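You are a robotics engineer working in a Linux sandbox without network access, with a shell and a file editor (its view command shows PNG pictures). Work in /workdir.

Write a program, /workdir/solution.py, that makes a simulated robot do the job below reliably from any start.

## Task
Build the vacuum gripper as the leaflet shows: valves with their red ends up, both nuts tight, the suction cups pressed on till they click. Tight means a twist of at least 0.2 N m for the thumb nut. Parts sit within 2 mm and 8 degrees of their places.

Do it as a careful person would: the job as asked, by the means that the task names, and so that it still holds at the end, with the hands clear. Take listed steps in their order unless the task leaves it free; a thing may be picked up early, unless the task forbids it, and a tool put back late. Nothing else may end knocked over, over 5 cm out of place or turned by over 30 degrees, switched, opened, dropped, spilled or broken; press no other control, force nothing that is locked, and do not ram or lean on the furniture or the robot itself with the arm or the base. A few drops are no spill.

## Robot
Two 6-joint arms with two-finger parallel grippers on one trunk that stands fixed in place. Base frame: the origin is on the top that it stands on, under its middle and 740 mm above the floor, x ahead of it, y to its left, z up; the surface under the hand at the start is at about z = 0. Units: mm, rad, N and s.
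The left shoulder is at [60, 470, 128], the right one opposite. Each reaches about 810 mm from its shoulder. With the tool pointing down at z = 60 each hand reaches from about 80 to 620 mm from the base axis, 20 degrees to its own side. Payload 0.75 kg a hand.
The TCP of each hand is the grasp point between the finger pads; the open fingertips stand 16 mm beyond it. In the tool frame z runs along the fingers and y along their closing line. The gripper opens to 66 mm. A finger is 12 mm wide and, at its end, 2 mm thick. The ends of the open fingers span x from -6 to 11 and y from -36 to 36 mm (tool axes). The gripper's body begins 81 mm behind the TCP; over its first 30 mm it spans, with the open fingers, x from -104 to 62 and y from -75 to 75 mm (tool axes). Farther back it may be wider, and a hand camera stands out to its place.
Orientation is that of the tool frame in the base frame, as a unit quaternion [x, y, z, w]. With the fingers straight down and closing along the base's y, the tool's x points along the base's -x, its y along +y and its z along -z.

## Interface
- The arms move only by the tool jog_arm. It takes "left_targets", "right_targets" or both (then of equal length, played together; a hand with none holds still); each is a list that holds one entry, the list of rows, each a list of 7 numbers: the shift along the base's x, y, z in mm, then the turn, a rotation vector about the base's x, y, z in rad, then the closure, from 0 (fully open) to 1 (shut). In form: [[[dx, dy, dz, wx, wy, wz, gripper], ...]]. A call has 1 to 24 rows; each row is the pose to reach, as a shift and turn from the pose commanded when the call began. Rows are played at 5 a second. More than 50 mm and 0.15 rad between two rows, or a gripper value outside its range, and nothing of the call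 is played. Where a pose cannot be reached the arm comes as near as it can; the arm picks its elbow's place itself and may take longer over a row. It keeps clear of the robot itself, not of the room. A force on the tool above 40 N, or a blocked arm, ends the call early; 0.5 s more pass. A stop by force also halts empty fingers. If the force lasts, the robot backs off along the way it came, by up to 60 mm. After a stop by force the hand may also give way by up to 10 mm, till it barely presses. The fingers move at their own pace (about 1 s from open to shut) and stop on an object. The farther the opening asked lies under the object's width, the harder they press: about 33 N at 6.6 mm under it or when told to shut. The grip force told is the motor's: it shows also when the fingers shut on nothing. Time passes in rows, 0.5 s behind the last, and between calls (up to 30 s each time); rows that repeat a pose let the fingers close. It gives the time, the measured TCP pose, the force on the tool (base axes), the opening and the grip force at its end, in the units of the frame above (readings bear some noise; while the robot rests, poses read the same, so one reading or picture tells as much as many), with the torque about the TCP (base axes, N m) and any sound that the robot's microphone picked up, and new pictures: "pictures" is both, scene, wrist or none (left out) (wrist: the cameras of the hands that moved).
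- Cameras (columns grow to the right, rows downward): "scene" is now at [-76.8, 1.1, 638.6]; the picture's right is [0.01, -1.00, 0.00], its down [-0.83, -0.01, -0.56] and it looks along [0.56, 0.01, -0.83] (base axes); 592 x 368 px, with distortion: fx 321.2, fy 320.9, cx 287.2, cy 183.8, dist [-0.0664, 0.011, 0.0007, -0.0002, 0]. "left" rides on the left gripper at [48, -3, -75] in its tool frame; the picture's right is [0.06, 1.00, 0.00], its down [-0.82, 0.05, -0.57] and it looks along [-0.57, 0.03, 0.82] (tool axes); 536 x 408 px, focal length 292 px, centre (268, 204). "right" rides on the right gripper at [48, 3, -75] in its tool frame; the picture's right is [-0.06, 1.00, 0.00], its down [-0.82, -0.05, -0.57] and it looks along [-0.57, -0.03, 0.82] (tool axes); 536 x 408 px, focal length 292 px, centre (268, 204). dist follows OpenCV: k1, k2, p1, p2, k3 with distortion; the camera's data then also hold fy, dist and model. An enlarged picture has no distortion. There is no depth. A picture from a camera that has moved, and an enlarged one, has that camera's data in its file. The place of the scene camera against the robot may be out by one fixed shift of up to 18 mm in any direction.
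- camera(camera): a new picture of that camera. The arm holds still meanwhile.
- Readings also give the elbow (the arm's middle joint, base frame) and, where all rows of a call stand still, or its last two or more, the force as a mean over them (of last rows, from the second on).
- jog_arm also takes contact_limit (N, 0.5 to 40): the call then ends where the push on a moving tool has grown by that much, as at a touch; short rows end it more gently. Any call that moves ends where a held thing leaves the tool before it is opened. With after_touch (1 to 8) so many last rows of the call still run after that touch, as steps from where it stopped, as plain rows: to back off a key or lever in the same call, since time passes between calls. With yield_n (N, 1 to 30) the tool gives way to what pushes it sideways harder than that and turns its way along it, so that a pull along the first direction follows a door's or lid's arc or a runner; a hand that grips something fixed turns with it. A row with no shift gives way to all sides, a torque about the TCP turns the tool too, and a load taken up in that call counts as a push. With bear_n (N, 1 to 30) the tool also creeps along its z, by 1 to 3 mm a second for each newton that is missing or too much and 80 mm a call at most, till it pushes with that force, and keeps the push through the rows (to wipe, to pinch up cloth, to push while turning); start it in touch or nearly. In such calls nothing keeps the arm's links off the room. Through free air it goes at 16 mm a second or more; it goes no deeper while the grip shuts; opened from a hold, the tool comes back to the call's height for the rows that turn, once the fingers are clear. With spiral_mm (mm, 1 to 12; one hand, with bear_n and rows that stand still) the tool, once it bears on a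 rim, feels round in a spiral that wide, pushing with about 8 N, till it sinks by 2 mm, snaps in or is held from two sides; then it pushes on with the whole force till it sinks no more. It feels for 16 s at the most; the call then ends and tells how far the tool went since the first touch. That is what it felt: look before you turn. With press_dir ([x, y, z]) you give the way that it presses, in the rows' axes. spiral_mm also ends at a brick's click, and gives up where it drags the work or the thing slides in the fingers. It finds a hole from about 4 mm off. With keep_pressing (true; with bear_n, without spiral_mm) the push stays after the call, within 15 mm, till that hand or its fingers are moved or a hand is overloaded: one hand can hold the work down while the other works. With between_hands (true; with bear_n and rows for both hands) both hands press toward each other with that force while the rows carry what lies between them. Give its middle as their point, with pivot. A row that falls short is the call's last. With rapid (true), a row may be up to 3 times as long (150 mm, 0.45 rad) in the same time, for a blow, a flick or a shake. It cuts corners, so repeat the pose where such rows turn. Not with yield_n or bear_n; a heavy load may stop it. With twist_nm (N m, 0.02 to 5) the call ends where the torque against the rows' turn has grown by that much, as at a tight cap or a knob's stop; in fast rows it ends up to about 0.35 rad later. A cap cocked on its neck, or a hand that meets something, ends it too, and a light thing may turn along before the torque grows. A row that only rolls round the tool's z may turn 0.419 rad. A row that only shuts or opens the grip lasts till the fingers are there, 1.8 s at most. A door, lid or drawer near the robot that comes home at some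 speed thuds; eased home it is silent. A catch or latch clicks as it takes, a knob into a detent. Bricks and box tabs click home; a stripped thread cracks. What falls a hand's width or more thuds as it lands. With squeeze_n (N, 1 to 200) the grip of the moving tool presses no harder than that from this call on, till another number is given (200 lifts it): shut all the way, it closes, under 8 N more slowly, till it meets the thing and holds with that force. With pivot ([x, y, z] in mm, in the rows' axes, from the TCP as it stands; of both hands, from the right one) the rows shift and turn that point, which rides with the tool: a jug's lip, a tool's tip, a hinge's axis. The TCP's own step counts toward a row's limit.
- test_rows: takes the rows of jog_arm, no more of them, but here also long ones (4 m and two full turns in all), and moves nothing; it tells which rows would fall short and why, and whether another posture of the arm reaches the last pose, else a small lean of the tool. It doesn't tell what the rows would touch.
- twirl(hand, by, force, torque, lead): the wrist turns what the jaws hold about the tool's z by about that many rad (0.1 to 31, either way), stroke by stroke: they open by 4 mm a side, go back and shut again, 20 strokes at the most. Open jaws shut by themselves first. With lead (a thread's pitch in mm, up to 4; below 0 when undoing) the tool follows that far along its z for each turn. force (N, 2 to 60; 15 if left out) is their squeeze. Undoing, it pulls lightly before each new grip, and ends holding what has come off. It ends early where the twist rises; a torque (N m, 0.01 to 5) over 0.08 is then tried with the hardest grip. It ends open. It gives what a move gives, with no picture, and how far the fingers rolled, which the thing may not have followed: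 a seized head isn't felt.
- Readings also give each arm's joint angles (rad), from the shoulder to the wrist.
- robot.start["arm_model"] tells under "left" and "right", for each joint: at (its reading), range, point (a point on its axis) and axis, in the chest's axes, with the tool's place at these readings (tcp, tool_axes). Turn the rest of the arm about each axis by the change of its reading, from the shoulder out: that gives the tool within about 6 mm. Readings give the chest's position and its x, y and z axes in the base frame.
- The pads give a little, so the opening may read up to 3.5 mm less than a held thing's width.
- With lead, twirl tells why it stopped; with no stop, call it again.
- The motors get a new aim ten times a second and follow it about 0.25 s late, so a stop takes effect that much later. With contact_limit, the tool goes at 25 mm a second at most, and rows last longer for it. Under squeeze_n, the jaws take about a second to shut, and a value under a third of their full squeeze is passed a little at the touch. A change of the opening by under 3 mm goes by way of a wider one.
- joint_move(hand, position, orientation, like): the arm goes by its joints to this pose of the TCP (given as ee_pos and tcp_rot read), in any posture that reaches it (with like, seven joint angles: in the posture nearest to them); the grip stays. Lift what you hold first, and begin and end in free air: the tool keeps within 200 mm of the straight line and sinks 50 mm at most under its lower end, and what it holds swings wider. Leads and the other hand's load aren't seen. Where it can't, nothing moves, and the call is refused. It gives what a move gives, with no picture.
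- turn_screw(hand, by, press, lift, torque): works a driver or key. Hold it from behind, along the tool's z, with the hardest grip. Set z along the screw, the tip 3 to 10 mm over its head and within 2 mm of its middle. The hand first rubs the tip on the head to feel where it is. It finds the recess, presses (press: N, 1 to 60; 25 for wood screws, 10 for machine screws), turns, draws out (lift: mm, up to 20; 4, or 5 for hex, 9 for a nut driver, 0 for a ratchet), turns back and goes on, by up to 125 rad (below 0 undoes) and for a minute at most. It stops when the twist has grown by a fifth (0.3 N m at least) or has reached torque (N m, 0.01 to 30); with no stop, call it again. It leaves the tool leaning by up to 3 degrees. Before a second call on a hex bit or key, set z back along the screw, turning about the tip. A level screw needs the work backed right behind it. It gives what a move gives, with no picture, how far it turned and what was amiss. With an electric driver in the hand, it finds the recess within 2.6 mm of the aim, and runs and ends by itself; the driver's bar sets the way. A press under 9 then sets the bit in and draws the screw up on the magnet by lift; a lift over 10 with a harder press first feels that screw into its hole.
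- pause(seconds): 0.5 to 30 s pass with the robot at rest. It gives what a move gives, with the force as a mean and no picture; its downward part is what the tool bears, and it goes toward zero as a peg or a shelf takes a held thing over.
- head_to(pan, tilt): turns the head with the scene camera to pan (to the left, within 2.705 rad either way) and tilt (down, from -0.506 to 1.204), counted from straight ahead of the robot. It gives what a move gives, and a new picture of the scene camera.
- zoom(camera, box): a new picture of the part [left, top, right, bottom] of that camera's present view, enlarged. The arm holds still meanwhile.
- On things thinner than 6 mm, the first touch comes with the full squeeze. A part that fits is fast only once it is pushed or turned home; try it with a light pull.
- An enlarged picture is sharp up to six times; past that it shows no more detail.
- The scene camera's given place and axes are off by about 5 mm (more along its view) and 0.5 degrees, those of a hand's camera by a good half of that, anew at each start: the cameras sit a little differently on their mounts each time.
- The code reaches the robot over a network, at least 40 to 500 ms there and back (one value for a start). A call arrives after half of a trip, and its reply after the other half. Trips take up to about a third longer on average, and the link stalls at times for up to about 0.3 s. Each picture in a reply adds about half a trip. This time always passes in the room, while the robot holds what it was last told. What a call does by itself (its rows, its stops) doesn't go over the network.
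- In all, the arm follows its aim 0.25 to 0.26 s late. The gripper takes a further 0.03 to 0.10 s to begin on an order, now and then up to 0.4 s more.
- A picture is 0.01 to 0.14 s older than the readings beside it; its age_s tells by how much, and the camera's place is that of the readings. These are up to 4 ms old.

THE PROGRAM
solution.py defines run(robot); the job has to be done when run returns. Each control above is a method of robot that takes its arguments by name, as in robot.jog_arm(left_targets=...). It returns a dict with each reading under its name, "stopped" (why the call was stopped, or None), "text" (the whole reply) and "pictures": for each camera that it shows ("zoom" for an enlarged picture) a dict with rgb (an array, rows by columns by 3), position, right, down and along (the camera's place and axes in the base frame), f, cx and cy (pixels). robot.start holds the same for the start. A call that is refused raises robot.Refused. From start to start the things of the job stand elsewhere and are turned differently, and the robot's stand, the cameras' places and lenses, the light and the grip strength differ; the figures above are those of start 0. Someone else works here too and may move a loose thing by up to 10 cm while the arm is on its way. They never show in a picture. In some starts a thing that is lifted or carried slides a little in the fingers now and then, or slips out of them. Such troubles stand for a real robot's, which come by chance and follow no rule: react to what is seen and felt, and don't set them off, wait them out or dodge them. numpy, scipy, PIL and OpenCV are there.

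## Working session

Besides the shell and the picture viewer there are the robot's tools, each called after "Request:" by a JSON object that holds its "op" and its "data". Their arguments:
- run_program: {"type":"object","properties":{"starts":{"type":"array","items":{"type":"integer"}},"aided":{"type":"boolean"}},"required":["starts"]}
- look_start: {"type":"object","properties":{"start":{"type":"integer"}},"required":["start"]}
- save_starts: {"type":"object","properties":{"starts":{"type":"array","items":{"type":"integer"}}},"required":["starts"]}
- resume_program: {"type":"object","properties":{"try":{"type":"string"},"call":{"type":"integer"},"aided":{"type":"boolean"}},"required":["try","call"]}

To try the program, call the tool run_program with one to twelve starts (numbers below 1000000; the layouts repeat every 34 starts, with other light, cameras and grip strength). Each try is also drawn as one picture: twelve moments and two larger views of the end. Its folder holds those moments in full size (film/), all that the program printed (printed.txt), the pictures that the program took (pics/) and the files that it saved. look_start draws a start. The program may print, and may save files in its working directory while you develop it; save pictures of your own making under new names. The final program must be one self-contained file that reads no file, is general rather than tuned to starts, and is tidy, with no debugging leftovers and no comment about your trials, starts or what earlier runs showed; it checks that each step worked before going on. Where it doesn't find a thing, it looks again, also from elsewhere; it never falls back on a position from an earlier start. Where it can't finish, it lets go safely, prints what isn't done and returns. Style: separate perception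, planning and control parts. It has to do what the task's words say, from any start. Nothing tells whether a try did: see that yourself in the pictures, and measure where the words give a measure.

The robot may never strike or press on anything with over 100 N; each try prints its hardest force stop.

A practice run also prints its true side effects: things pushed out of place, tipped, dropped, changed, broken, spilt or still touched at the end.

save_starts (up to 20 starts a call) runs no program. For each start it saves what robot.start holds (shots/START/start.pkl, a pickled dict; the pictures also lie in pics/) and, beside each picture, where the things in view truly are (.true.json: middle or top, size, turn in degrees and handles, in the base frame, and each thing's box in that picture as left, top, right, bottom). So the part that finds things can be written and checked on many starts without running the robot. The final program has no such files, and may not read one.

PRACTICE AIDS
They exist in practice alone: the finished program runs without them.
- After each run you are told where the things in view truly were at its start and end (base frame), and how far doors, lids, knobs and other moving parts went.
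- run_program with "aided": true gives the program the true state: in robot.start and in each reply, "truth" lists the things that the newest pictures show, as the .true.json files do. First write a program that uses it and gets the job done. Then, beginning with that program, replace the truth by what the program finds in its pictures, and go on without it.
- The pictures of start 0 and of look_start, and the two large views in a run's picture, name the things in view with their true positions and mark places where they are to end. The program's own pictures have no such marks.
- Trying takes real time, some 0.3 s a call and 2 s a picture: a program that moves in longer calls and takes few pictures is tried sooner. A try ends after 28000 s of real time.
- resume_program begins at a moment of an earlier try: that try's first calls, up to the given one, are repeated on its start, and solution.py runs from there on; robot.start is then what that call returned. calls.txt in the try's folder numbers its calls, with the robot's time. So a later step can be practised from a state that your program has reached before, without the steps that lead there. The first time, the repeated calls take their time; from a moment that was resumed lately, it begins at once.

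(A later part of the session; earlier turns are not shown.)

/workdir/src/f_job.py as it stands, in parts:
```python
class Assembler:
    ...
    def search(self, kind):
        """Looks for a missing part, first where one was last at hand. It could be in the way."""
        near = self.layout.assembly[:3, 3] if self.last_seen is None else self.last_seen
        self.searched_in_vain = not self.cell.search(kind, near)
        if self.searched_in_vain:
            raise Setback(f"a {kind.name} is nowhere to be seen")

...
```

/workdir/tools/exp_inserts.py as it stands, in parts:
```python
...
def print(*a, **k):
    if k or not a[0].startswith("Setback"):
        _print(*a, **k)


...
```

Request:
{"op": "run_program", "data": {"starts": [29,21,31], "aided": true}}

```text
start 29: the program ran to its end; ended at 784 s after 602 calls; force stops 0; side effects: none; picture: runs/036_start29/film.png
truly, at the start (base frame, mm): gripper housing middle [207.0, 42.0, 24.0], turned -12.0 degrees; check valve middle [413.0, 404.0, 11.0], turned -146.0 degrees; check valve middle [432.0, 250.0, 11.0], turned 150.0 degrees; check valve middle [498.0, 372.0, 11.0], turned -159.0 degrees; check valve middle [424.0, 182.0, 11.0], turned 99.0 degrees; check valve middle [575.0, 338.0, 11.0], turned -57.0 degrees; check valve middle [420.0, 291.0, 11.0], turned -54.0 degrees; filter cartridge middle [390.0, 501.0, 11.0], turned 31.0 degrees; ejector cartridge middle [340.0, 516.0, 11.0], turned 178.0 degrees; fiber gasket middle [267.0, 284.0, 16.0], turned -111.0 degrees; cup plate middle [131.0, -239.0, 16.0], turned -17.0 degrees; thumb nut middle [529.0, 325.0, 10.0], turned -158.0 degrees; thumb nut middle [505.0, -81.0, 10.0], turned 54.0 degrees; large suction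 cup middle [320.0, -205.0, 18.0], turned -28.0 degrees; large suction cup middle [432.0, -288.0, 18.0], turned 137.0 degrees; large suction cup middle [474.0, 109.0, 18.0], turned -10.0 degrees
truly, at the end (base frame, mm): gripper housing middle [208.0, 42.0, 24.0], turned -12.0 degrees; fiber gasket middle [206.0, 32.0, 32.0], turned 167.0 degrees; cup plate middle [206.0, 31.0, 45.0], turned -13.0 degrees; thumb nut middle [103.0, 55.0, 49.0], turned -117.0 degrees; thumb nut middle [309.0, 9.0, 49.0], turned -135.0 degrees; large suction cup middle [132.0, 15.0, 60.0], turned 5.0 degrees; large suction cup middle [265.0, -15.0, 60.0], turned 170.0 degrees; large suction cup middle [146.0, 77.0, 60.0], turned -36.0 degrees; large suction cup middle [279.0, 48.0, 60.0], turned -30.0 degrees; small suction cup middle [213.0, 63.0, 58.0], turned -102.0 degrees; small suction cup middle [199.0, 0.0, 58.0], turned 39.0 degrees; gasket rest middle [267.0, 284.0, 7.0], turned -111.0 degrees; plate rest middle [195.0, -258.0, 7.0], turned -100.0 degrees
Setback: the fingers don't get hold of the thumb nut
A nut is tightened with 0.33 N m.
A nut is tightened with 0.32 N m.
The gripper is built.

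start 21: the program ran to its end; ended at 778 s after 594 calls; force stops 0; side effects: none; picture: runs/036_start21/film.png
truly, at the start (base frame, mm): gripper housing middle [249.0, 63.0, 24.0], turned 4.0 degrees; check valve middle [540.0, 178.0, 11.0], turned 61.0 degrees; check valve middle [489.0, 325.0, 11.0], turned -76.0 degrees; check valve middle [479.0, 399.0, 11.0], turned 153.0 degrees; check valve middle [305.0, 178.0, 11.0], turned -153.0 degrees; check valve middle [367.0, 445.0, 11.0], turned -10.0 degrees; check valve middle [460.0, 515.0, 11.0], turned -126.0 degrees; filter cartridge middle [437.0, 421.0, 11.0], turned -73.0 degrees; ejector cartridge middle [437.0, 158.0, 11.0], turned 148.0 degrees; fiber gasket middle [265.0, 382.0, 16.0], turned -89.0 degrees; cup plate middle [284.0, -377.0, 24.0], turned -69.0 degrees; thumb nut middle [353.0, 193.0, 10.0], turned -27.0 degrees; thumb nut middle [407.0, 222.0, 10.0], turned 67.0 degrees; large suction cup middle [489.0, -80.0, 18.0], turned -56.0 degrees; large suction cup middle [341.0, -87.0, 18.0], turned -160.0 degrees; large suction cup middle [519.0, 14.0, 18.0], turned -85.0 degrees
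truly, at the end (base frame, mm): gripper housing middle [249.0, 64.0, 24.0], turned 4.0 degrees; fiber gasket middle [250.0, 53.0, 32.0], turned -176.0 degrees; cup plate middle [250.0, 55.0, 45.0], turned 4.0 degrees; thumb nut middle [145.0, 47.0, 49.0], turned 81.0 degrees; thumb nut middle [354.0, 61.0, 49.0], turned -170.0 degrees; large suction cup middle [180.0, 82.0, 60.0], turned -23.0 degrees; large suction cup middle [320.0, 27.0, 60.0], turned -141.0 degrees; large suction cup middle [316.0, 91.0, 60.0], turned -92.0 degrees; large suction cup middle [184.0, 18.0, 60.0], turned -133.0 degrees; small suction cup middle [252.0, 23.0, 58.0], turned -9.0 degrees; small suction cup middle [248.0, 87.0, 58.0], turned -91.0 degrees; gasket rest middle [265.0, 382.0, 7.0], turned -89.0 degrees; plate rest middle [216.0, -281.0, 7.0], turned -89.0 degrees
Setback: the cup plate isn't where it was seen
A nut is tightened with 0.34 N m.
A nut is tightened with 0.33 N m.
The gripper is built.

start 31: the program ran to its end; ended at 885 s after 656 calls; force stops 0; side effects: none; picture: runs/036_start31/film.png
truly, at the start (base frame, mm): gripper housing middle [273.0, 99.0, 24.0], turned 89.0 degrees; check valve middle [111.0, 200.0, 11.0], turned -36.0 degrees; check valve middle [466.0, 438.0, 11.0], turned -164.0 degrees; check valve middle [457.0, 129.0, 11.0], turned -45.0 degrees; check valve middle [376.0, 245.0, 11.0], turned -80.0 degrees; check valve middle [414.0, 106.0, 11.0], turned 40.0 degrees; check valve middle [37.0, 301.0, 11.0], turned 38.0 degrees; filter cartridge middle [415.0, 504.0, 11.0], turned -151.0 degrees; ejector cartridge middle [422.0, 323.0, 11.0], turned -71.0 degrees; fiber gasket middle [243.0, 394.0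, 16.0], turned -94.0 degrees; cup plate middle [223.0, -297.0, 26.0], turned -178.0 degrees; thumb nut middle [371.0, 372.0, 10.0], turned -100.0 degrees; thumb nut middle [63.0, -82.0, 10.0], turned -79.0 degrees; large suction cup middle [420.0, 52.0, 18.0], turned -64.0 degrees; large suction cup middle [560.0, -136.0, 18.0], turned 155.0 degrees; large suction cup middle [390.0, -235.0, 18.0], turned -6.0 degrees
truly, at the end (base frame, mm): gripper housing middle [273.0, 98.0, 24.0], turned 89.0 degrees; fiber gasket middle [283.0, 98.0, 32.0], turned -91.0 degrees; cup plate middle [283.0, 98.0, 45.0], turned 89.0 degrees; thumb nut middle [285.0, 203.0, 49.0], turned 11.0 degrees; thumb nut middle [280.0, -7.0, 49.0], turned 87.0 degrees; large suction cup middle [316.0, 165.0, 60.0], turned -66.0 degrees; large suction cup middle [313.0, 30.0, 60.0], turned 73.0 degrees; large suction cup middle [249.0, 31.0, 60.0], turned -7.0 degrees; large suction cup middle [252.0, 167.0, 60.0], turned -172.0 degrees; small suction cup middle [315.0, 97.0, 58.0], turned 128.0 degrees; small suction cup middle [251.0, 99.0, 58.0], turned -13.0 degrees; gasket rest middle [243.0, 394.0, 7.0], turned -94.0 degrees; plate rest middle [274.0, -219.0, 7.0], turned -104.0 degrees; parts carton middle [637.0, -440.0, 32.0], turned -87.0 degrees; parts bin middle [625.0, -440.0, 38.0], turned -89.0 degrees; parts carton middle [637.0, 540.0, 32.0], turned -90.0 degrees
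A nut is tightened with 0.34 N m.
A nut is tightened with 0.31 N m.
Setback: the fingers don't get hold of the large cup
The gripper is built.
```

```bash
cd /workdir; awk '{d=$2-p; p=$2} $1>=325 && $1<=389 {printf "%s:%.1f ", $1,d}' runs/035_start29/calls.txt; echo; grep -E "nut set|forth|back|tighten|SETBACK|missed|jog_arm" runs/036_start29/log.txt | cut -c1-140 | head -60; grep -B3 -A3 "missed" runs/036_start31/log.txt | cut -c1-150
```

```text
325:1.0 326:0.8 327:0.8 328:0.7 329:0.8 330:1.0 331:1.0 332:0.9 333:1.2 334:1.0 335:0.9 336:1.0 337:2.5 338:1.0 339:1.0 340:0.8 341:0.7 342:2.8 343:0.7 344:1.4 345:3.2 346:0.9 347:2.6 348:1.3 349:2.6 350:1.0 351:2.5 352:1.6 353:2.9 354:1.0 355:2.8 356:1.5 357:3.5 358:1.0 359:2.5 360:1.6 361:2.5 362:1.0 363:2.7 364:1.4 365:3.1 366:0.9 367:2.7 368:1.6 369:2.9 370:1.0 371:2.5 372:1.6 373:3.7 374:1.0 375:2.6 376:1.5 377:3.2 378:1.1 379:2.6 380:1.0 381:1.0 382:0.8 383:0.7 384:0.8 385:2.4 386:1.3 387:1.2 388:4.2 389:4.2 
 346.6 #288    missed True 0.0 [-0.43  0.28 -0.77] [0.5 0.8 1.5]
 346.6 #288 SETBACK the fingers don't get hold of the thumb nut []
 410.9 #337    nut set [ 0.01 -0.16  8.13] [0.4, -0.1, 8.8] -2.4 2.4
 419.8 #342    back [-0.46 -1.78  0.23] lean 0.7
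 424.5 #344    forth [ 2.12 -1.3  -1.04] lean 1.5 turned 4.8 twist 0.02 [4.3, -7.8, 0.8] 26.2
 428.4 #346    back [-1.53  1.26 -1.91] lean 0.5
 433.5 #348    forth [-2.77  2.71 -2.14] lean 0.3 turned 9.6 twist 0.02 [-4.4, 6.2, 0.5] 26.2
 437.4 #350    back [ 0.74 -0.02  1.62] lean 0.6
 442.7 #352    forth [ 2.09 -1.5   1.2 ] lean 1.2 turned 14.4 twist -0.01 [2.6, -3.6, 1.0] 26.2
 446.6 #354    back [-0.59 -0.25  0.7 ] lean 0.6
 451.1 #356    forth [-0.79 -0.21  0.5 ] lean 0.7 turned 19.2 twist 0.03 [-2.1, 3.2, 2.8] 26.0
 455.0 #358    back [-0.85 -0.04  0.24] lean 0.7
 459.4 #360    forth [-0.26 -0.21 -0.58] lean 0.7 turned 24.0 twist -0.02 [-2.8, 5.0, 0.2] 26.0
 463.3 #362    back [ 0.39 -0.    0.24] lean 0.6
 467.6 #364    forth [ 0.6  -0.36 -0.4 ] lean 0.7 turned 28.7 twist 0.03 [-1.1, 3.2, 0.0] 26.0
 471.5 #366    back [ 0.16 -0.4   0.78] lean 0.6
 476.3 #368    [jog_arm] stopped in row 12 (left hand): the torque grew by the amount asked; the commanded pose is now the measured one stop
 476.3 #368    forth [ 1.1  -0.91  0.05] lean 0.9 turned 33.4 twist -0.14 [-0.2, 1.3, 0.4] 26.0
 486.6 #377    tighten [0.   0.16 0.23 0.27 0.33 0.42] 0.02
 517.6 #398    nut set [-0.02  0.48  8.41] [-0.3, 3.7, 12.7] -2.4 0.8
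 525.0 #403    back [-0.17 -1.94  2.13] lean 0.7
 529.9 #405    forth [ 1.66  0.59 -1.  ] lean 0.7 turned 3.2 twist 0.03 [1.2, -2.3, 2.5] 26.2
 533.2 #407    back [ 0.01  1.   -1.23] lean 0.5
 536.9 #409    forth [-2.09 -0.15 -1.67] lean 0.6 turned 6.4 twist 0.04 [-0.9, 4.5, -0.2] 26.2
 540.4 #411    back [-0.13  0.18 -1.36] lean 0.5
 544.4 #413    forth [ 0.97  0.7  -1.  ] lean 0.4 turned 9.6 twist -0.03 [-0.1, 1.7, -0.6] 26.0
 547.7 #415    back [0.34 0.02 0.67] lean 0.3
 551.4 #417    forth [-0.81 -1.25 -0.03] lean 0.5 turned 12.8 twist 0.01 [-0.5, 2.5, -0.3] 26.2
 554.7 #419    back [ 0.25 -1.05  0.35] lean 0.4
 558.5 #421    forth [-0.6  -1.08  0.54] lean 0.4 turned 16.0 twist 0.01 [0.0, 0.4, 8.9] 26.0
 561.9 #423    back [ 0.22 -0.2  -0.13] lean 0.4
 565.8 #425    forth [-0.71 -1.11 -0.38] lean 0.5 turned 19.2 twist 0.04 [-0.6, 0.9, 2.5] 26.2
 569.1 #427    back [ 0.17 -0.43 -0.16] lean 0.3
 572.8 #429    forth [-0.68 -1.29 -0.07] lean 0.5 turned 22.4 twist 0.01 [-0.4, -0.3, 4.2] 26.0
 575.9 #431    back [-0.45 -0.18 -0.15] lean 0.2
 579.6 #433    forth [-1.02 -1.25 -0.3 ] lean 0.6 turned 25.6 twist 0.03 [-1.0, 0.6, 1.4] 26.0
 583.0 #435    back [ 0.44  0.07 -0.13] lean 0.2
 586.5 #437    forth [-1.14 -0.45 -0.31] lean 0.4 turned 28.8 twist 0.02 [-1.0, 1.5, 0.7] 26.0
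 589.6 #439    back [-0.38 -0.91  0.84] lean 0.3
 593.3 #441    forth [ 0.78 -0.23  0.27] lean 0.2 turned 32.0 twist -0.00 [0.3, 0.2, 6.2] 26.0
 596.8 #443    back [ 1.04 -0.42  0.36] lean 0.3
 600.9 #445    [jog_arm] stopped in row 9 (left hand): the torque grew by the amount asked; the commanded pose is now the measured one stopp
 600.9 #445    forth [-1.1 -2.2  0.5] lean 0.8 turned 35.0 twist -0.19 [1.1, -1.8, 0.2] 26.2
 612.4 #455    tighten [0.   0.26 0.32 0.34] 0.02
 643.5 #482    [jog_arm] None heard: snap
 673.9 #506    [jog_arm] None heard: snap
 701.5 #531    [jog_arm] None heard: snap
 724.4 #552    [jog_arm] None heard: snap
 752.8 #576    [jog_arm] None heard: snap
 778.3 #598    [jog_arm] None heard: snap
 629.7 #464      lower [ 0.49 -0.34 19.07] [0.7, 0.9, 2.0] 55.7 0
 630.7 #465      lower [ 0.5 -0.2 10.3] [0.9, 0.3, 1.0] 55.7 0
 631.7 #466      lower [-0.81  0.15  0.63] [-0.2, 0.1, 1.5] 55.7 0
 635.7 #470    missed True 1.6 [1.76 3.48 8.76] [4.9 2.2 0.6]
 635.7 #470 SETBACK the fingers don't get hold of the large cup [('large suction cup', [558.0, -134.0, 20.0], 45)]
 640.9 #476    stand [189.18  96.63] [241.69 392.97   0.41] 249 303
 640.9 #476    stand [193.67  95.32] [ 274.71 -219.64   -0.27] 307 338
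```

```bash
cd /workdir; cat > tools/strokes.py <<'E'
import glob,re,sys,numpy as np
rows=[];false=0;n=0
for f in sorted(sum((glob.glob(g+'/log.txt') for g in sys.argv[1:]),[])):
    seq=[];stop=None
    for l in open(f):
        if 'nut set' in l: seq=[]
        m=re.search(r'stopped in row (\d+).*torque grew',l)
        if m: stop=int(m[1])
        m=re.search(r'forth \[(.*?)\] lean \S+ turned (\S+) twist (\S+) \[.*\] (\S+)',l)
        if m:
            seq.append((float(m[2]),stop,float(m[3]),np.hypot(*[float(x) for x in m[1].split()][:2]),float(m[4]))); stop=None; n+=1
        m=re.search(r'tighten \[(.*)',l)
        if m and seq:
            t=[float(x) for x in m[1].split(']')[0].split()]
            if max(t)<0.12: false+=1; continue
            a=seq[-1]; b=seq[-2] if len(seq)>1 else a
            rows.append((a[0],f.split('/')[1][1:],a[1],a[2],a[3],a[4],b[2],b[3])); seq=[]
rows.sort(key=lambda r:r[0])
print(len(rows),'nuts',n,'strokes; false alarms',false,'turned pct',np.percentile([r[0] for r in rows],[0,5,50,95,100]))
print('no stop:',sum(r[2] is None for r in rows))
for r in rows:
    if r[0]>38 or r[4]>3.5 or r[2] is None or r[2]<5 or r[7]>3.5: print('%.1f %s row %s twist %.2f off %.1f open %.1f | before: twist %.2f off %.1f'%r)
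E
python tools/strokes.py 'runs/029*' 'runs/03[1236]*'
```

```text
84 nuts 641 strokes; false alarms 0 turned pct [ 0.1   32.815 33.2   34.91  36.5  ]
no stop: 1
0.1 32_start72 row 2 twist -0.10 off 0.8 open 26.7 | before: twist -0.10 off 0.8
0.5 32_start72 row 3 twist -0.13 off 7.7 open 24.4 | before: twist -0.13 off 7.7
28.7 32_start79 row None twist 0.16 off 6.0 open 25.6 | before: twist 0.02 off 1.6
32.8 31_start70 row 12 twist -0.15 off 4.1 open 26.4 | before: twist 0.06 off 4.0
32.9 29_start17 row 12 twist -0.11 off 3.7 open 26.2 | before: twist -0.00 off 2.5
32.9 29_start2 row 12 twist -0.13 off 4.9 open 26.2 | before: twist -0.01 off 3.6
32.9 32_start80 row 11 twist -0.13 off 4.7 open 26.2 | before: twist 0.02 off 1.8
32.9 32_start85 row 12 twist -0.17 off 6.1 open 26.0 | before: twist 0.08 off 0.4
32.9 33_start102 row 12 twist -0.10 off 6.0 open 25.9 | before: twist 0.00 off 1.0
33.1 29_start7 row 12 twist -0.08 off 7.4 open 25.9 | before: twist 0.01 off 2.2
33.2 29_start4 row 12 twist -0.03 off 12.2 open 19.2 | before: twist 0.06 off 2.0
33.2 29_start6 row 12 twist -0.12 off 6.3 open 26.1 | before: twist -0.02 off 1.2
33.2 32_start73 row 13 twist -0.15 off 3.9 open 25.7 | before: twist -0.01 off 1.2
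33.2 32_start80 row 12 twist -0.11 off 5.2 open 25.9 | before: twist -0.00 off 1.1
33.3 29_start6 row 12 twist -0.15 off 4.0 open 26.1 | before: twist 0.04 off 3.1
33.3 31_start69 row 12 twist -0.11 off 4.0 open 25.9 | before: twist 0.02 off 1.7
33.7 29_start12 row 3 twist -0.07 off 6.6 open 25.1 | before: twist 0.08 off 3.8
33.9 32_start72 row 3 twist -0.02 off 5.3 open 25.1 | before: twist 0.09 off 2.3
34.4 32_start76 row 3 twist -0.22 off 2.7 open 26.2 | before: twist 0.01 off 2.6
36.0 29_start4 row 3 twist -0.03 off 0.2 open 26.6 | before: twist 0.06 off 0.4
36.2 33_start72 row 3 twist -0.02 off 6.0 open 25.7 | before: twist 0.11 off 0.6
36.5 33_start106 row 3 twist -0.22 off 0.4 open 26.2 | before: twist 0.08 off 1.5
```

```bash
cd /workdir && cp /tmp/final_035.py solution.py && python tools/final.py /tmp/chk.py && cmp /tmp/chk.py solution.py && echo same && wc -l solution.py
```

```text
once: []
attrs never read: set()
undefined: set() 2716 lines
same
2716 solution.py
```

```bash
cd /workdir && grep -n "def \|^class " src/f_job.py && sed -n '/def screw_down/,/^    def [a-z_]*(.*):$/p' src/f_job.py | head -120
```

```text
3:class Assembler:
13:    def __init__(self, robot):
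22:    def run(self):
42:    def undone(self):
46:    def act(self):
59:    def leave(self):
73:    def check_hand(self, arm):
88:    def may_be_fast(self, arm):
96:    def fetch(self, kind):
114:    def search(self, kind):
121:    def reconsider(self, parts):
133:    def go_for(self, arm, plan):
145:    def look_at(self, part):
150:    def take(self, arm, plan):
172:    def deliver(self, arm):
202:    def let_go(self, arm):
208:    def put_down(self, arm, goal, target):
216:    def fit_on(self, arm, goal, seat):
228:    def insert(self, arm, goal, seat):
233:    def press_on(self, arm, goal, seat):
239:    def lay_on(self, arm, target, seat):
253:    def leave_seated(self, arm, seat):
263:    def confirm(self, arm, seat):
279:    def stroke_at(self, arm, seat):
285:    def start_nut(self, arm, goal, seat):
293:    def reach_nut(self, seat):
308:    def screw_down(self, seat):
338:    def pull_tight(self, arm, seat, friction):
352:    def pull(self, arm, seat, friction):
373:def run(robot):
    def screw_down(self, seat):
        """Runs a nut down in fast strokes with a light grip, then pulls it tight."""
        arm = self.reach_nut(seat)
        stroke, centre = self.stroke_at(arm, seat), nut_grip(self.layout, seat)
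        friction, turned, tight = [0.05], 0.0, False
        while turned < 65 and not tight:
            arm.roll(stroke.first - arm.joints[5], centre)
            trace("   back", arm.tool[:3, 3] - centre, "lean %.1f" % (180 - np.degrees(lean_of(arm.tool))))
            if length(arm.tool[:3, 3] - centre) > 4:
                arm.settle(stroke.tool, 2.0, 3.0)
            if not arm.grip(15, NUT.widths[0]):
                break
            stopped = arm.roll(stroke.last - arm.joints[5], centre - 2 * UP, twist_nm=0.12)
            turned += arm.joints[5] - stroke.first
            twist = arm.twist
            trace("   forth", arm.tool[:3, 3] - centre, "lean %.1f" % (180 - np.degrees(lean_of(arm.tool))), "turned %.1f twist %.2f" % (turned, twist), arm.reply[arm.name + "_ft_force"], arm.opening)
            arm.open_to(self.NUT_OPENING)
            if not stopped and twist < np.median(friction) + 0.12:
                friction.append(twist)
            else:
                tight = self.pull_tight(arm, seat, float(np.median(friction)))
                turned += 2.0
        arm.open_to(self.NUT_OPENING)
        arm.rise(HOVER)
        self.slack_nut = None
        self.layout.filled.remove(seat)
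        if not tight:
            raise Setback("a nut hasn't gone down its stud")
        self.confirm(arm, seat)

    def pull_tight(self, arm, seat, friction):
```

```bash
cd /workdir && sed -n 1,112p src/f_job.py && sed -n 260,380p src/f_job.py
```

```text
class Assembler:
    """Carries out the leaflet's steps, and picks up the thread again after a setback."""
    MOST_SETBACKS = 12      # for one seat
    MOST_ACTIONS = 60       # for one seat
    MOST_TRIES = 5          # to seat a part in one hold
    MOST_LEEWAY = 6.0
    FULL_TWIST = 0.3        # N m on a nut, beyond the wrist's friction
    LEAST_TWIST = 0.22
    NUT_OPENING = NUT.widths[0] + 11

    def __init__(self, robot):
        self.robot = robot
        self.cell = Cell(robot)
        self.layout = self.cell.layout
        self.in_doubt = True        # whether the layout has to be surveyed anew
        self.slack_nut = None       # the seat of a nut that is on its thread, but not yet tight
        self.last_seen = None       # where a part was when it was last at hand
        self.searched_in_vain = False

    def run(self):
        progress, actions, setbacks = 0, 0, 0
        while self.undone() and actions < self.MOST_ACTIONS and setbacks < self.MOST_SETBACKS:
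            try:
                for arm in self.cell.arms.values():
                    self.check_hand(arm)
                self.act()
            except (Setback, self.robot.Refused) as trouble:
                print(f"Setback: {trouble}")
                trace("SETBACK", trouble, [(t["name"], t["centre"], t["tilt"]) for t in NOW["truth"] or [] if t["tilt"] > 10])
                self.in_doubt, setbacks = True, setbacks + 1
            actions += 1
            if len(self.layout.filled) > progress:
                progress, actions, setbacks = len(self.layout.filled), 0, 0
                self.layout.failed_grips, self.layout.leeway = [], 0.0
                self.searched_in_vain = False
            checkpoint(self)
        self.leave()
        print("Not done: " + ", ".join(self.undone()) if self.undone() else "The gripper is built.")

    def undone(self):
        return (["tightening a nut"] * (self.slack_nut is not None)
                + [seat.kind.name for seat in self.layout.open_seats()])

    def act(self):
        """Does the next thing that is due."""
        carrier = next((arm for arm in self.cell.arms.values() if arm.load), None)
        if self.in_doubt:
            self.cell.survey()
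            self.in_doubt = False
        elif carrier:
            self.deliver(carrier)
        elif self.slack_nut:
            self.screw_down(self.slack_nut)
        elif self.layout.due:
            self.fetch(self.layout.due)

    def leave(self):
        """Puts down what is still in a hand, and takes the hands away."""
        for arm in self.cell.arms.values():
            for _ in range(4):
                try:
                    self.check_hand(arm)
                    if arm.load:
                        arm.load.may_seat = False
                        self.deliver(arm)
                    else:
                        self.cell.park(arm)
                except (Setback, self.robot.Refused) as trouble:
                    print(f"Setback: {trouble}")

    def check_hand(self, arm):
        """Notices a part that has left the fingers, has shifted in them or is fast in its seat.
        Opens empty fingers."""
        load = arm.load
        if load and arm.opening < 2.5:
            print(f"Setback: the {load.part.kind.name} has slipped out of the {arm.name} hand")
            trace("LOST", load.part.kind.name, arm.tool[:3, 3])
            arm.load, self.last_seen, self.in_doubt = None, arm.tool[:3, 3], True
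        elif load and self.may_be_fast(arm) and arm.is_held_down():
            self.leave_seated(arm, load.seat)
        elif load and abs(arm.opening - load.opening) > 2.0:
            load.may_seat = False
        if arm.load is None and arm.closure == 1:
            arm.open_to(arm.opening + 12)

    def may_be_fast(self, arm):
        """Whether the hand holds a nut on its stud or a cup on its nipple."""
        seat = arm.load.seat
        miss = difference(arm.tool @ arm.load.held, self.layout.assembly @ seat.pose)
        return seat.kind in (NUT, *CUPS) and length(miss[:2]) < 8 and miss[2] < seat.entry + 4

    # ---- taking a part

    def fetch(self, kind):
        """Goes for a part of a kind. If it isn't as it was last seen, that is only noted."""
        cell, layout = self.cell, self.layout
        parts = [part for part in layout.loose if part.kind is kind]
        if not parts or len(parts) < len(layout.open_seats(kind)) and not self.searched_in_vain:
            return self.search(kind)
        for part in parts:
            if part.is_astray and not part.seen_closely:
                return self.look_at(part)
        plan = plan_next_pickup(cell.models, layout, kind)
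        if plan is None:
            return self.reconsider(parts)
        try:
            self.go_for(cell.arms[plan.arm], plan)
        except Setback:
            layout.failed_grips.append(plan.tool)
            raise
            self.let_go(arm)
            self.confirm(arm, seat)

    def confirm(self, arm, seat):
        """Counts a seat as filled once a picture shows its part in it."""
        pose = self.layout.assembly @ seat.pose
        if seat.kind in SMALL_KINDS:
            seated = shows_seated(arm.look(), seat, self.layout) or shows_seated(
                self.cell.view_of(pose[:3, 3], 90), seat, self.layout)
        else:
            seated = shows_seated(self.cell.close_up(), seat, self.layout)
        trace("   seated", seated, truth_near(Part(seat.kind, pose)))
        if not seated:
            raise Setback(f"the {seat.kind.name} isn't in its place")
        self.layout.filled.append(seat)
        self.in_doubt = seat.kind is PLATE      # the stands are in view now

    # ---- the nuts

    def stroke_at(self, arm, seat):
        stroke = plan_stroke(arm.model, self.layout, seat)
        if stroke is None:
            raise Setback("there is no room to turn a nut")
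        return stroke

    def start_nut(self, arm, goal, seat):
        """Sets a nut on its stud and gives it its first turn under a light push, so that its
        thread catches."""
        stroke = self.stroke_at(arm, seat)
        height = arm.lower(goal, seat.entry - 5, 4.0, 2.0)
        trace("   nut set", difference(arm.tool, goal)[:3], arm.reply[arm.name + "_ft_force"], stroke.first, stroke.last)
        arm.roll(stroke.last - arm.joints[5], goal[:3, 3] + (height - 1.5) * UP)

    def reach_nut(self, seat):
        """Gives an arm whose open fingers stand upright about the nut on a stud."""
        cell, centre = self.cell, nut_grip(self.layout, seat)
        arm = min(cell.arms.values(), key=lambda arm: length(arm.tool[:3, 3] - centre))
        if length((arm.tool[:3, 3] - centre)[:2]) > 12 or arm.tool[2, 3] > centre[2] + 20:
            arm = min(cell.arms.values(), key=lambda arm: (
                plan_stroke(arm.model, self.layout, seat) is None, remoteness(arm.model, centre)))
            arm.set_opening(self.NUT_OPENING)
            cell.travel(arm, shifted(self.stroke_at(arm, seat).tool, HOVER * UP))
            cell.locate_assembly(arm.look(), centre)
        goal = self.stroke_at(arm, seat).at(arm.joints[5])
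        arm.move(shifted(goal, 3 * UP), 8.0)
        arm.settle(goal, 2.0, 3.5)
        return arm

    def screw_down(self, seat):
        """Runs a nut down in fast strokes with a light grip, then pulls it tight."""
        arm = self.reach_nut(seat)
        stroke, centre = self.stroke_at(arm, seat), nut_grip(self.layout, seat)
        friction, turned, tight = [0.05], 0.0, False
        while turned < 65 and not tight:
            arm.roll(stroke.first - arm.joints[5], centre)
            trace("   back", arm.tool[:3, 3] - centre, "lean %.1f" % (180 - np.degrees(lean_of(arm.tool))))
            if length(arm.tool[:3, 3] - centre) > 4:
                arm.settle(stroke.tool, 2.0, 3.0)
            if not arm.grip(15, NUT.widths[0]):
                break
            stopped = arm.roll(stroke.last - arm.joints[5], centre - 2 * UP, twist_nm=0.12)
            turned += arm.joints[5] - stroke.first
            twist = arm.twist
            trace("   forth", arm.tool[:3, 3] - centre, "lean %.1f" % (180 - np.degrees(lean_of(arm.tool))), "turned %.1f twist %.2f" % (turned, twist), arm.reply[arm.name + "_ft_force"], arm.opening)
            arm.open_to(self.NUT_OPENING)
            if not stopped and twist < np.median(friction) + 0.12:
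                friction.append(twist)
            else:
                tight = self.pull_tight(arm, seat, float(np.median(friction)))
                turned += 2.0
        arm.open_to(self.NUT_OPENING)
        arm.rise(HOVER)
        self.slack_nut = None
        self.layout.filled.remove(seat)
        if not tight:
            raise Setback("a nut hasn't gone down its stud")
        self.confirm(arm, seat)

    def pull_tight(self, arm, seat, friction):
        """Tells whether a nut has become tight. Where the fingers slip before it has its full
        twist, they take it anew, and in the end a smaller margin will do."""
        best = 0.0
        for _ in range(4):
            best = max(best, self.pull(arm, seat, friction))
            if not 0.1 < best < self.FULL_TWIST:
                break
            with contextlib.suppress(Setback):
                self.cell.locate_assembly(arm.look(), nut_grip(self.layout, seat))
        if best > self.LEAST_TWIST:
            print(f"A nut is tightened with {best:.2f} N m.")
        return best > self.LEAST_TWIST

    def pull(self, arm, seat, friction):
        """Turns a nut in small steps with the hardest grip, until it has its full twist or the
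        fingers wander on it. Gives the twist that it has borne."""
        stroke = self.stroke_at(arm, seat)
        start = max(stroke.first, min(arm.joints[5], stroke.last - 1.6))
        arm.settle(stroke.at(start) @ pose_of((-PAD_MIDDLE / 2, 0, 0)), 1.0)
        holds, twists, borne = arm.grip(200, NUT.widths[0]), [0.0], [0.0]
        place, opening = arm.tool[:2, 3], arm.opening
        while (holds and max(borne) < self.FULL_TWIST and np.argmax(borne) > len(borne) - 9
               and arm.joints[5] < stroke.last):
            if arm.jog([np.r_[0, 0, 0, 0.07 * arm.command[:3, 2]]]):
                break
            twists.append(arm.twist - friction)
            borne.append(min(twists[-2:]))
            holds = length(arm.tool[:2, 3] - place) < 4 and arm.opening > opening - 1.2
            trace("      pull", arm.tool[:3, 3] - nut_grip(self.layout, seat), "%.3f" % arm.joints[5], arm.twist, arm.opening, arm.reply[arm.name + "_ft_force"])
        trace("   tighten", np.array(twists), friction)
        arm.open_to(self.NUT_OPENING)
        return max(borne)


def run(robot):
    Assembler(robot).run()
```

```bash
cd /workdir && cat tools/exp_weak.py && cat tools/strokes.py && cat tools/tight.py && grep -n "def roll" -A32 src/e_control.py && grep -n "def grip" -A16 src/e_control.py
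```

```text
START = int(os.getcwd().split('start')[1])
LEFT = []
WEAK = 200.0 if START < 100 else (20.0, 23.0, 26.0)[START % 3]
_obstacles, _act, _grip = Layout.obstacles, Assembler.act, Arm.grip


def obstacles(self, but=None):
    keep = self.loose
    self.loose = keep + LEFT
    try:
        return _obstacles(self, but)
    finally:
        self.loose = keep


def act(self):
    L = self.layout
    while not self.in_doubt and not self.slack_nut and L.due in (EJECTOR, FILTER, VALVE, *CUPS):
        kind = L.due
        L.filled += L.open_seats(kind)
        LEFT.extend(p for p in L.loose if p.kind is kind)
        L.loose = [p for p in L.loose if p.kind is not kind]
    _act(self)


def grip(self, force, width):
    r = _grip(self, min(force, WEAK) if width == NUT.widths[0] else force, width)
    if force > 100 and width == NUT.widths[0]:
        trace("   finger force", self.reply[self.name + "_finger_force"], self.opening)
    return r


Layout.obstacles, Assembler.act, Arm.grip = obstacles, act, grip


def run(robot):
    job = Assembler(Counting(robot))
    try:
        job.run()
    except Exception:
        trace("CRASH", traceback.format_exc())
        raise
    trace("END", job.undone(), "cpu", time.process_time())
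import glob,re,sys,numpy as np
rows=[];false=0;n=0
for f in sorted(sum((glob.glob(g+'/log.txt') for g in sys.argv[1:]),[])):
    seq=[];stop=None
    for l in open(f):
        if 'nut set' in l: seq=[]
        m=re.search(r'stopped in row (\d+).*torque grew',l)
        if m: stop=int(m[1])
        m=re.search(r'forth \[(.*?)\] lean \S+ turned (\S+) twist (\S+) \[.*\] (\S+)',l)
        if m:
            seq.append((float(m[2]),stop,float(m[3]),np.hypot(*[float(x) for x in m[1].split()][:2]),float(m[4]))); stop=None; n+=1
        m=re.search(r'tighten \[(.*)',l)
        if m and seq:
            t=[float(x) for x in m[1].split(']')[0].split()]
            if max(t)<0.12: false+=1; continue
            a=seq[-1]; b=seq[-2] if len(seq)>1 else a
            rows.append((a[0],f.split('/')[1][1:],a[1],a[2],a[3],a[4],b[2],b[3])); seq=[]
rows.sort(key=lambda r:r[0])
print(len(rows),'nuts',n,'strokes; false alarms',false,'turned pct',np.percentile([r[0] for r in rows],[0,5,50,95,100]))
print('no stop:',sum(r[2] is None for r in rows))
for r in rows:
    if r[0]>38 or r[4]>3.5 or r[2] is None or r[2]<5 or r[7]>3.5: print('%.1f %s row %s twist %.2f off %.1f open %.1f | before: twist %.2f off %.1f'%r)
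import glob,re,sys,numpy as np
for f in sorted(sum((glob.glob(g+'/log.txt') for g in sys.argv[1:]),[])):
    out=[];cur=[];pos=[];op=[]
    txt=re.sub(r'\n(?!\s*\d+\.\d #)',' ',open(f).read())
    for l in txt.split('\n'):
        m=re.search(r'pull \[(.*?)\] (\S+) (\S+) (\S+) ',l)
        if m: pos.append([float(x) for x in m[1].split()]); op.append(float(m[4]))
        m=re.search(r'tighten \[(.*?)\] (\S+)',l)
        if m:
            t=np.array([float(x) for x in m[1].split()]); b=np.minimum(t[1:],t[:-1]).max() if len(t)>1 else 0
            d=np.linalg.norm(np.subtract(pos[-1],pos[0])[:2]) if pos else 0
            cur.append('%d:%d/%d%s'%(len(t)-1,100*b,100*t.max(),'(d%.0f o%.0f)'%(d,op[-1]) if op and (d>3 or op[-1]<24.5) else '')); pos=[];op=[]
        m=re.search(r"seated (\w+) \('thumb nut', \[(.*?)\]",l)
        if m: out.append(' '.join(cur)+('' if m[1]=='True' else ' NOTSEATED')); cur=[]
    if out: print(f.split('/')[1][2:],' | '.join(out))
143:    def roll(self, angle, place, **options):
144-        """Rolls the hand fast about its own axis while it makes for a place. That shakes the
145-        joints free of their friction. Tells why it was stopped."""
146-        shift = self._resting_command() + place - self.tool[:3, 3] - self.command[:3, 3]
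147-        count = min(int(max(abs(angle) / 0.4, length(shift) / 1.8)) + 1, self.MOST_ROWS)
148-        row = np.r_[shift, angle * self.command[:3, 2]]
149-        stopped = self.jog([row * k / count for k in range(1, count + 1)], **options)
150-        self.slack = np.zeros(6)
151-        if self.closure < 1 and not stopped:
152-            self.command[:3, 3] = self._resting_command()
153-        return stopped
154-
155-    def _resting_command(self):
156-        return self.kinematics.forward(self._aim(self.joints, 0))[:3, 3]
157-
158-    def set_opening(self, opening):
159-        """The fingers go to this opening with the next move."""
160-        self.closure = float(np.clip(1 - opening / FULL_OPENING, 0, 1))
161-
162-    def open_to(self, opening):
163-        self.set_opening(opening)
164-        self.jog([np.zeros(6)])
165-
166-    def grip(self, force, width):
167-        """Shuts the fingers. Tells whether they have met something of the given width."""
168-        self.closure = 1.0
169-        self.jog([np.zeros(6)], squeeze_n=float(force))
170-        return -4.5 < self.opening - width < 2.0
171-
172-    def look(self):
173-        """A picture of the hand's camera, with the fingers left out."""
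174-        picture = Picture(self.robot.camera(camera=self.name)["pictures"][self.name], self.tone)
175-        picture.pose = self.model.camera(self.joints)
166:    def grip(self, force, width):
167-        """Shuts the fingers. Tells whether they have met something of the given width."""
168-        self.closure = 1.0
169-        self.jog([np.zeros(6)], squeeze_n=float(force))
170-        return -4.5 < self.opening - width < 2.0
171-
172-    def look(self):
173-        """A picture of the hand's camera, with the fingers left out."""
174-        picture = Picture(self.robot.camera(camera=self.name)["pictures"][self.name], self.tone)
175-        picture.pose = self.model.camera(self.joints)
176-        picture.cover(Shape(whole_fingers(self.opening + 1)), self.tool,
177-                      22 if self.model.fingers_at is None else 4)
178-        return picture
179-
180-    def hide_in(self, picture):
181-        """Leaves the arm out of a picture of another camera."""
182-        picture.cover(Shape(bulk=(*whole_fingers(self.opening), *HAND_BODY)), self.tool, 8)
```

```bash
cd /workdir && cat > tools/strokes2.py <<'E'
import glob,re,sys,numpy as np
free=[];ends=[]
for f in sorted(sum((glob.glob(g+'/log.txt') for g in sys.argv[1:]),[])):
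    stop=None;back=None
    for l in open(f):
        m=re.search(r'stopped in row (\d+).*torque grew',l)
        if m: stop=int(m[1])
        m=re.search(r'back \[(.*?)\]',l)
        if m: back=np.array([float(x) for x in m[1].split()])
        m=re.search(r'forth \[(.*?)\] lean \S+ turned (\S+) twist (\S+) \[.*\] (\S+)',l)
        if m:
            p=np.array([float(x) for x in m[1].split()])
            (free if stop is None else ends).append((float(m[2]),float(m[3]),np.hypot(*p[:2]),float(m[4]),np.hypot(*(p-back)[:2]),stop or 0)); stop=None
free=np.array(free);ends=np.array(ends)
np.set_printoptions(precision=2,suppress=True,linewidth=150)
print('cols: turned twist off opening moved row')
print(len(free),'free');print(np.percentile(free,[0,5,50,95,99,100],axis=0))
print(len(ends),'stopped');print(np.percentile(ends,[0,5,25,50,75,95,100],axis=0))
E
python tools/strokes2.py 'runs/026*' 'runs/027*' 'runs/029*' 'runs/031*' 'runs/032*' 'runs/033*' 'runs/036*'; grep -n "NUT = " -B2 -A14 src/b2_parts.py | head -60; grep -n "def plan_stroke" -A32 src/d_planning.py; grep -n "NUT" src/b2_parts.py src/b3_layout.py
```

```text
cols: turned twist off opening moved row
754 free
[[ 1.8  -0.07  0.03 22.8   0.04  0.  ]
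 [ 4.8  -0.01  0.34 26.    0.36  0.  ]
 [19.1   0.03  1.4  26.2   1.49  0.  ]
 [28.8   0.07  3.99 26.7   4.17  0.  ]
 [33.55  0.1   6.07 26.9   5.78  0.  ]
 [35.9   0.18  8.27 27.1   8.82  0.  ]]
111 stopped
[[ 0.1  -0.26  0.14 19.2   0.13  2.  ]
 [32.8  -0.22  0.32 25.7   0.37  3.  ]
 [33.1  -0.19  0.89 26.1   1.02 12.  ]
 [33.2  -0.17  1.4  26.2   1.8  12.  ]
 [33.3  -0.13  2.61 26.4   2.93 12.  ]
 [34.7  -0.03  6.42 26.7   6.57 13.  ]
 [36.5   0.01 12.17 27.   12.91 13.  ]]
133-VALVE = Kind("valve", valve_shape(), 22, "reddish, brass, olive",
134-             Marker("red", discs(7.5, 18.5, 22), discs(7.5, 0, 18.5)), WARM, widths=(15,), waist=13)
135:NUT = Kind("thumb nut", Shape([turned([(12.5, 8), (13.5, 9), (13.5, 18.5), (12, 20)]),
136-                               turned([(8.5, 0), (8.5, 8)], count=16)]),
137-           20, "black", Marker("brass", discs(8.5, 0, 8), discs(13.5, 8, 20)), DARK, grain=1.5,
138-           widths=(27,), grip_depth=12, waist=13)
139-LARGE_CUP = Kind("large cup", cup_shape(20.9, 15.9, 10, 36, (15.5, 23.5), 7.5), 36, "blue",
140-                 tint=COLD, widths=(41.8,), grip_depth=6.5, lying=1.3, waist=35, collar=20,
141-                 has_thin_rim=True)
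142-SMALL_CUP = Kind("small cup", cup_shape(15.8, 12, 8, 32, (15, 21.6), 6), 32, "yellow",
143-                 tint=WARM, widths=(31.6,), grip_depth=6.5, lying=1.33, waist=31, collar=16,
144-                 has_thin_rim=True)
145-CUPS, INSERTS = (LARGE_CUP, SMALL_CUP), (EJECTOR, FILTER, VALVE)
146-SMALL_KINDS = (*CUPS, EJECTOR, NUT, FILTER, VALVE)      # the easiest to tell apart first
147-
148-
149-@dataclass(eq=False)
167:def plan_stroke(model, layout, seat):
168-    """The widest free roll of the upright tool over a nut's seat; None if that is too little."""
169-    base = tool_down(nut_grip(layout, seat), 0.0)
170-    obstacles = layout.obstacles(Part(NUT, layout.assembly @ seat.pose))
171-    joints = model.joints_for(base)
172-    if joints is None:
173-        return None
174-    points, run, widest = hand_points(NUT.widths[0] + 12), [], []
175-    for roll in np.linspace(-2.4, 2.4, 25):
176-        tool = base @ upright(0, 0, 0, roll - joints[5])
177-        free = (posture_cost(model, shifted(tool, (0, 0, 25))) < np.inf
178-                and obstacles.gaps(carry(tool, points)).min() > 5)
179-        run = run + [(roll, tool)] if free else []
180-        widest = max(widest, run, key=len)
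181-    return Stroke(widest[0][0], widest[-1][0], widest[0][1]) if len(widest) > 8 else None
182-
183-
184-def seated_poses(model, hold, layout, seat):
185-    """The poses in which an arm can bring a part to its seat in a given hold."""
186-    pose = layout.assembly @ seat.pose
187-    if seat.kind is not NUT:
188-        return like_poses(seat.kind, pose) if hold.tilt < SEATING_TILT else []
189-    if hold.tilt > 0.06 or length(hold.tool[:2, 3]) > 2.5:
190-        return []
191-    stroke = plan_stroke(model, layout, seat)
192-    if stroke is None:
193-        return []
194-    return [pose @ upright(0, 0, 0, yaw_of(stroke.tool) - yaw_of(pose @ hold.tool))]
195-
196-
197-def free_spots(models, layout, part, seat, count=6):
198-    """Open places on the bench near a part, within easy reach of the arm next to its seat."""
199-    spots = np.array([(x, y, 10.0) for x in range(90, 520, 25) for y in range(-400, 401, 25)])
src/b2_parts.py:135:NUT = Kind("thumb nut", Shape([turned([(12.5, 8), (13.5, 9), (13.5, 18.5), (12, 20)]),
src/b2_parts.py:146:SMALL_KINDS = (*CUPS, EJECTOR, NUT, FILTER, VALVE)      # the easiest to tell apart first
src/b2_parts.py:167:    (NUT, STUDS, PLATE_TOP, STUD_LEVEL - PLATE_TOP),
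```

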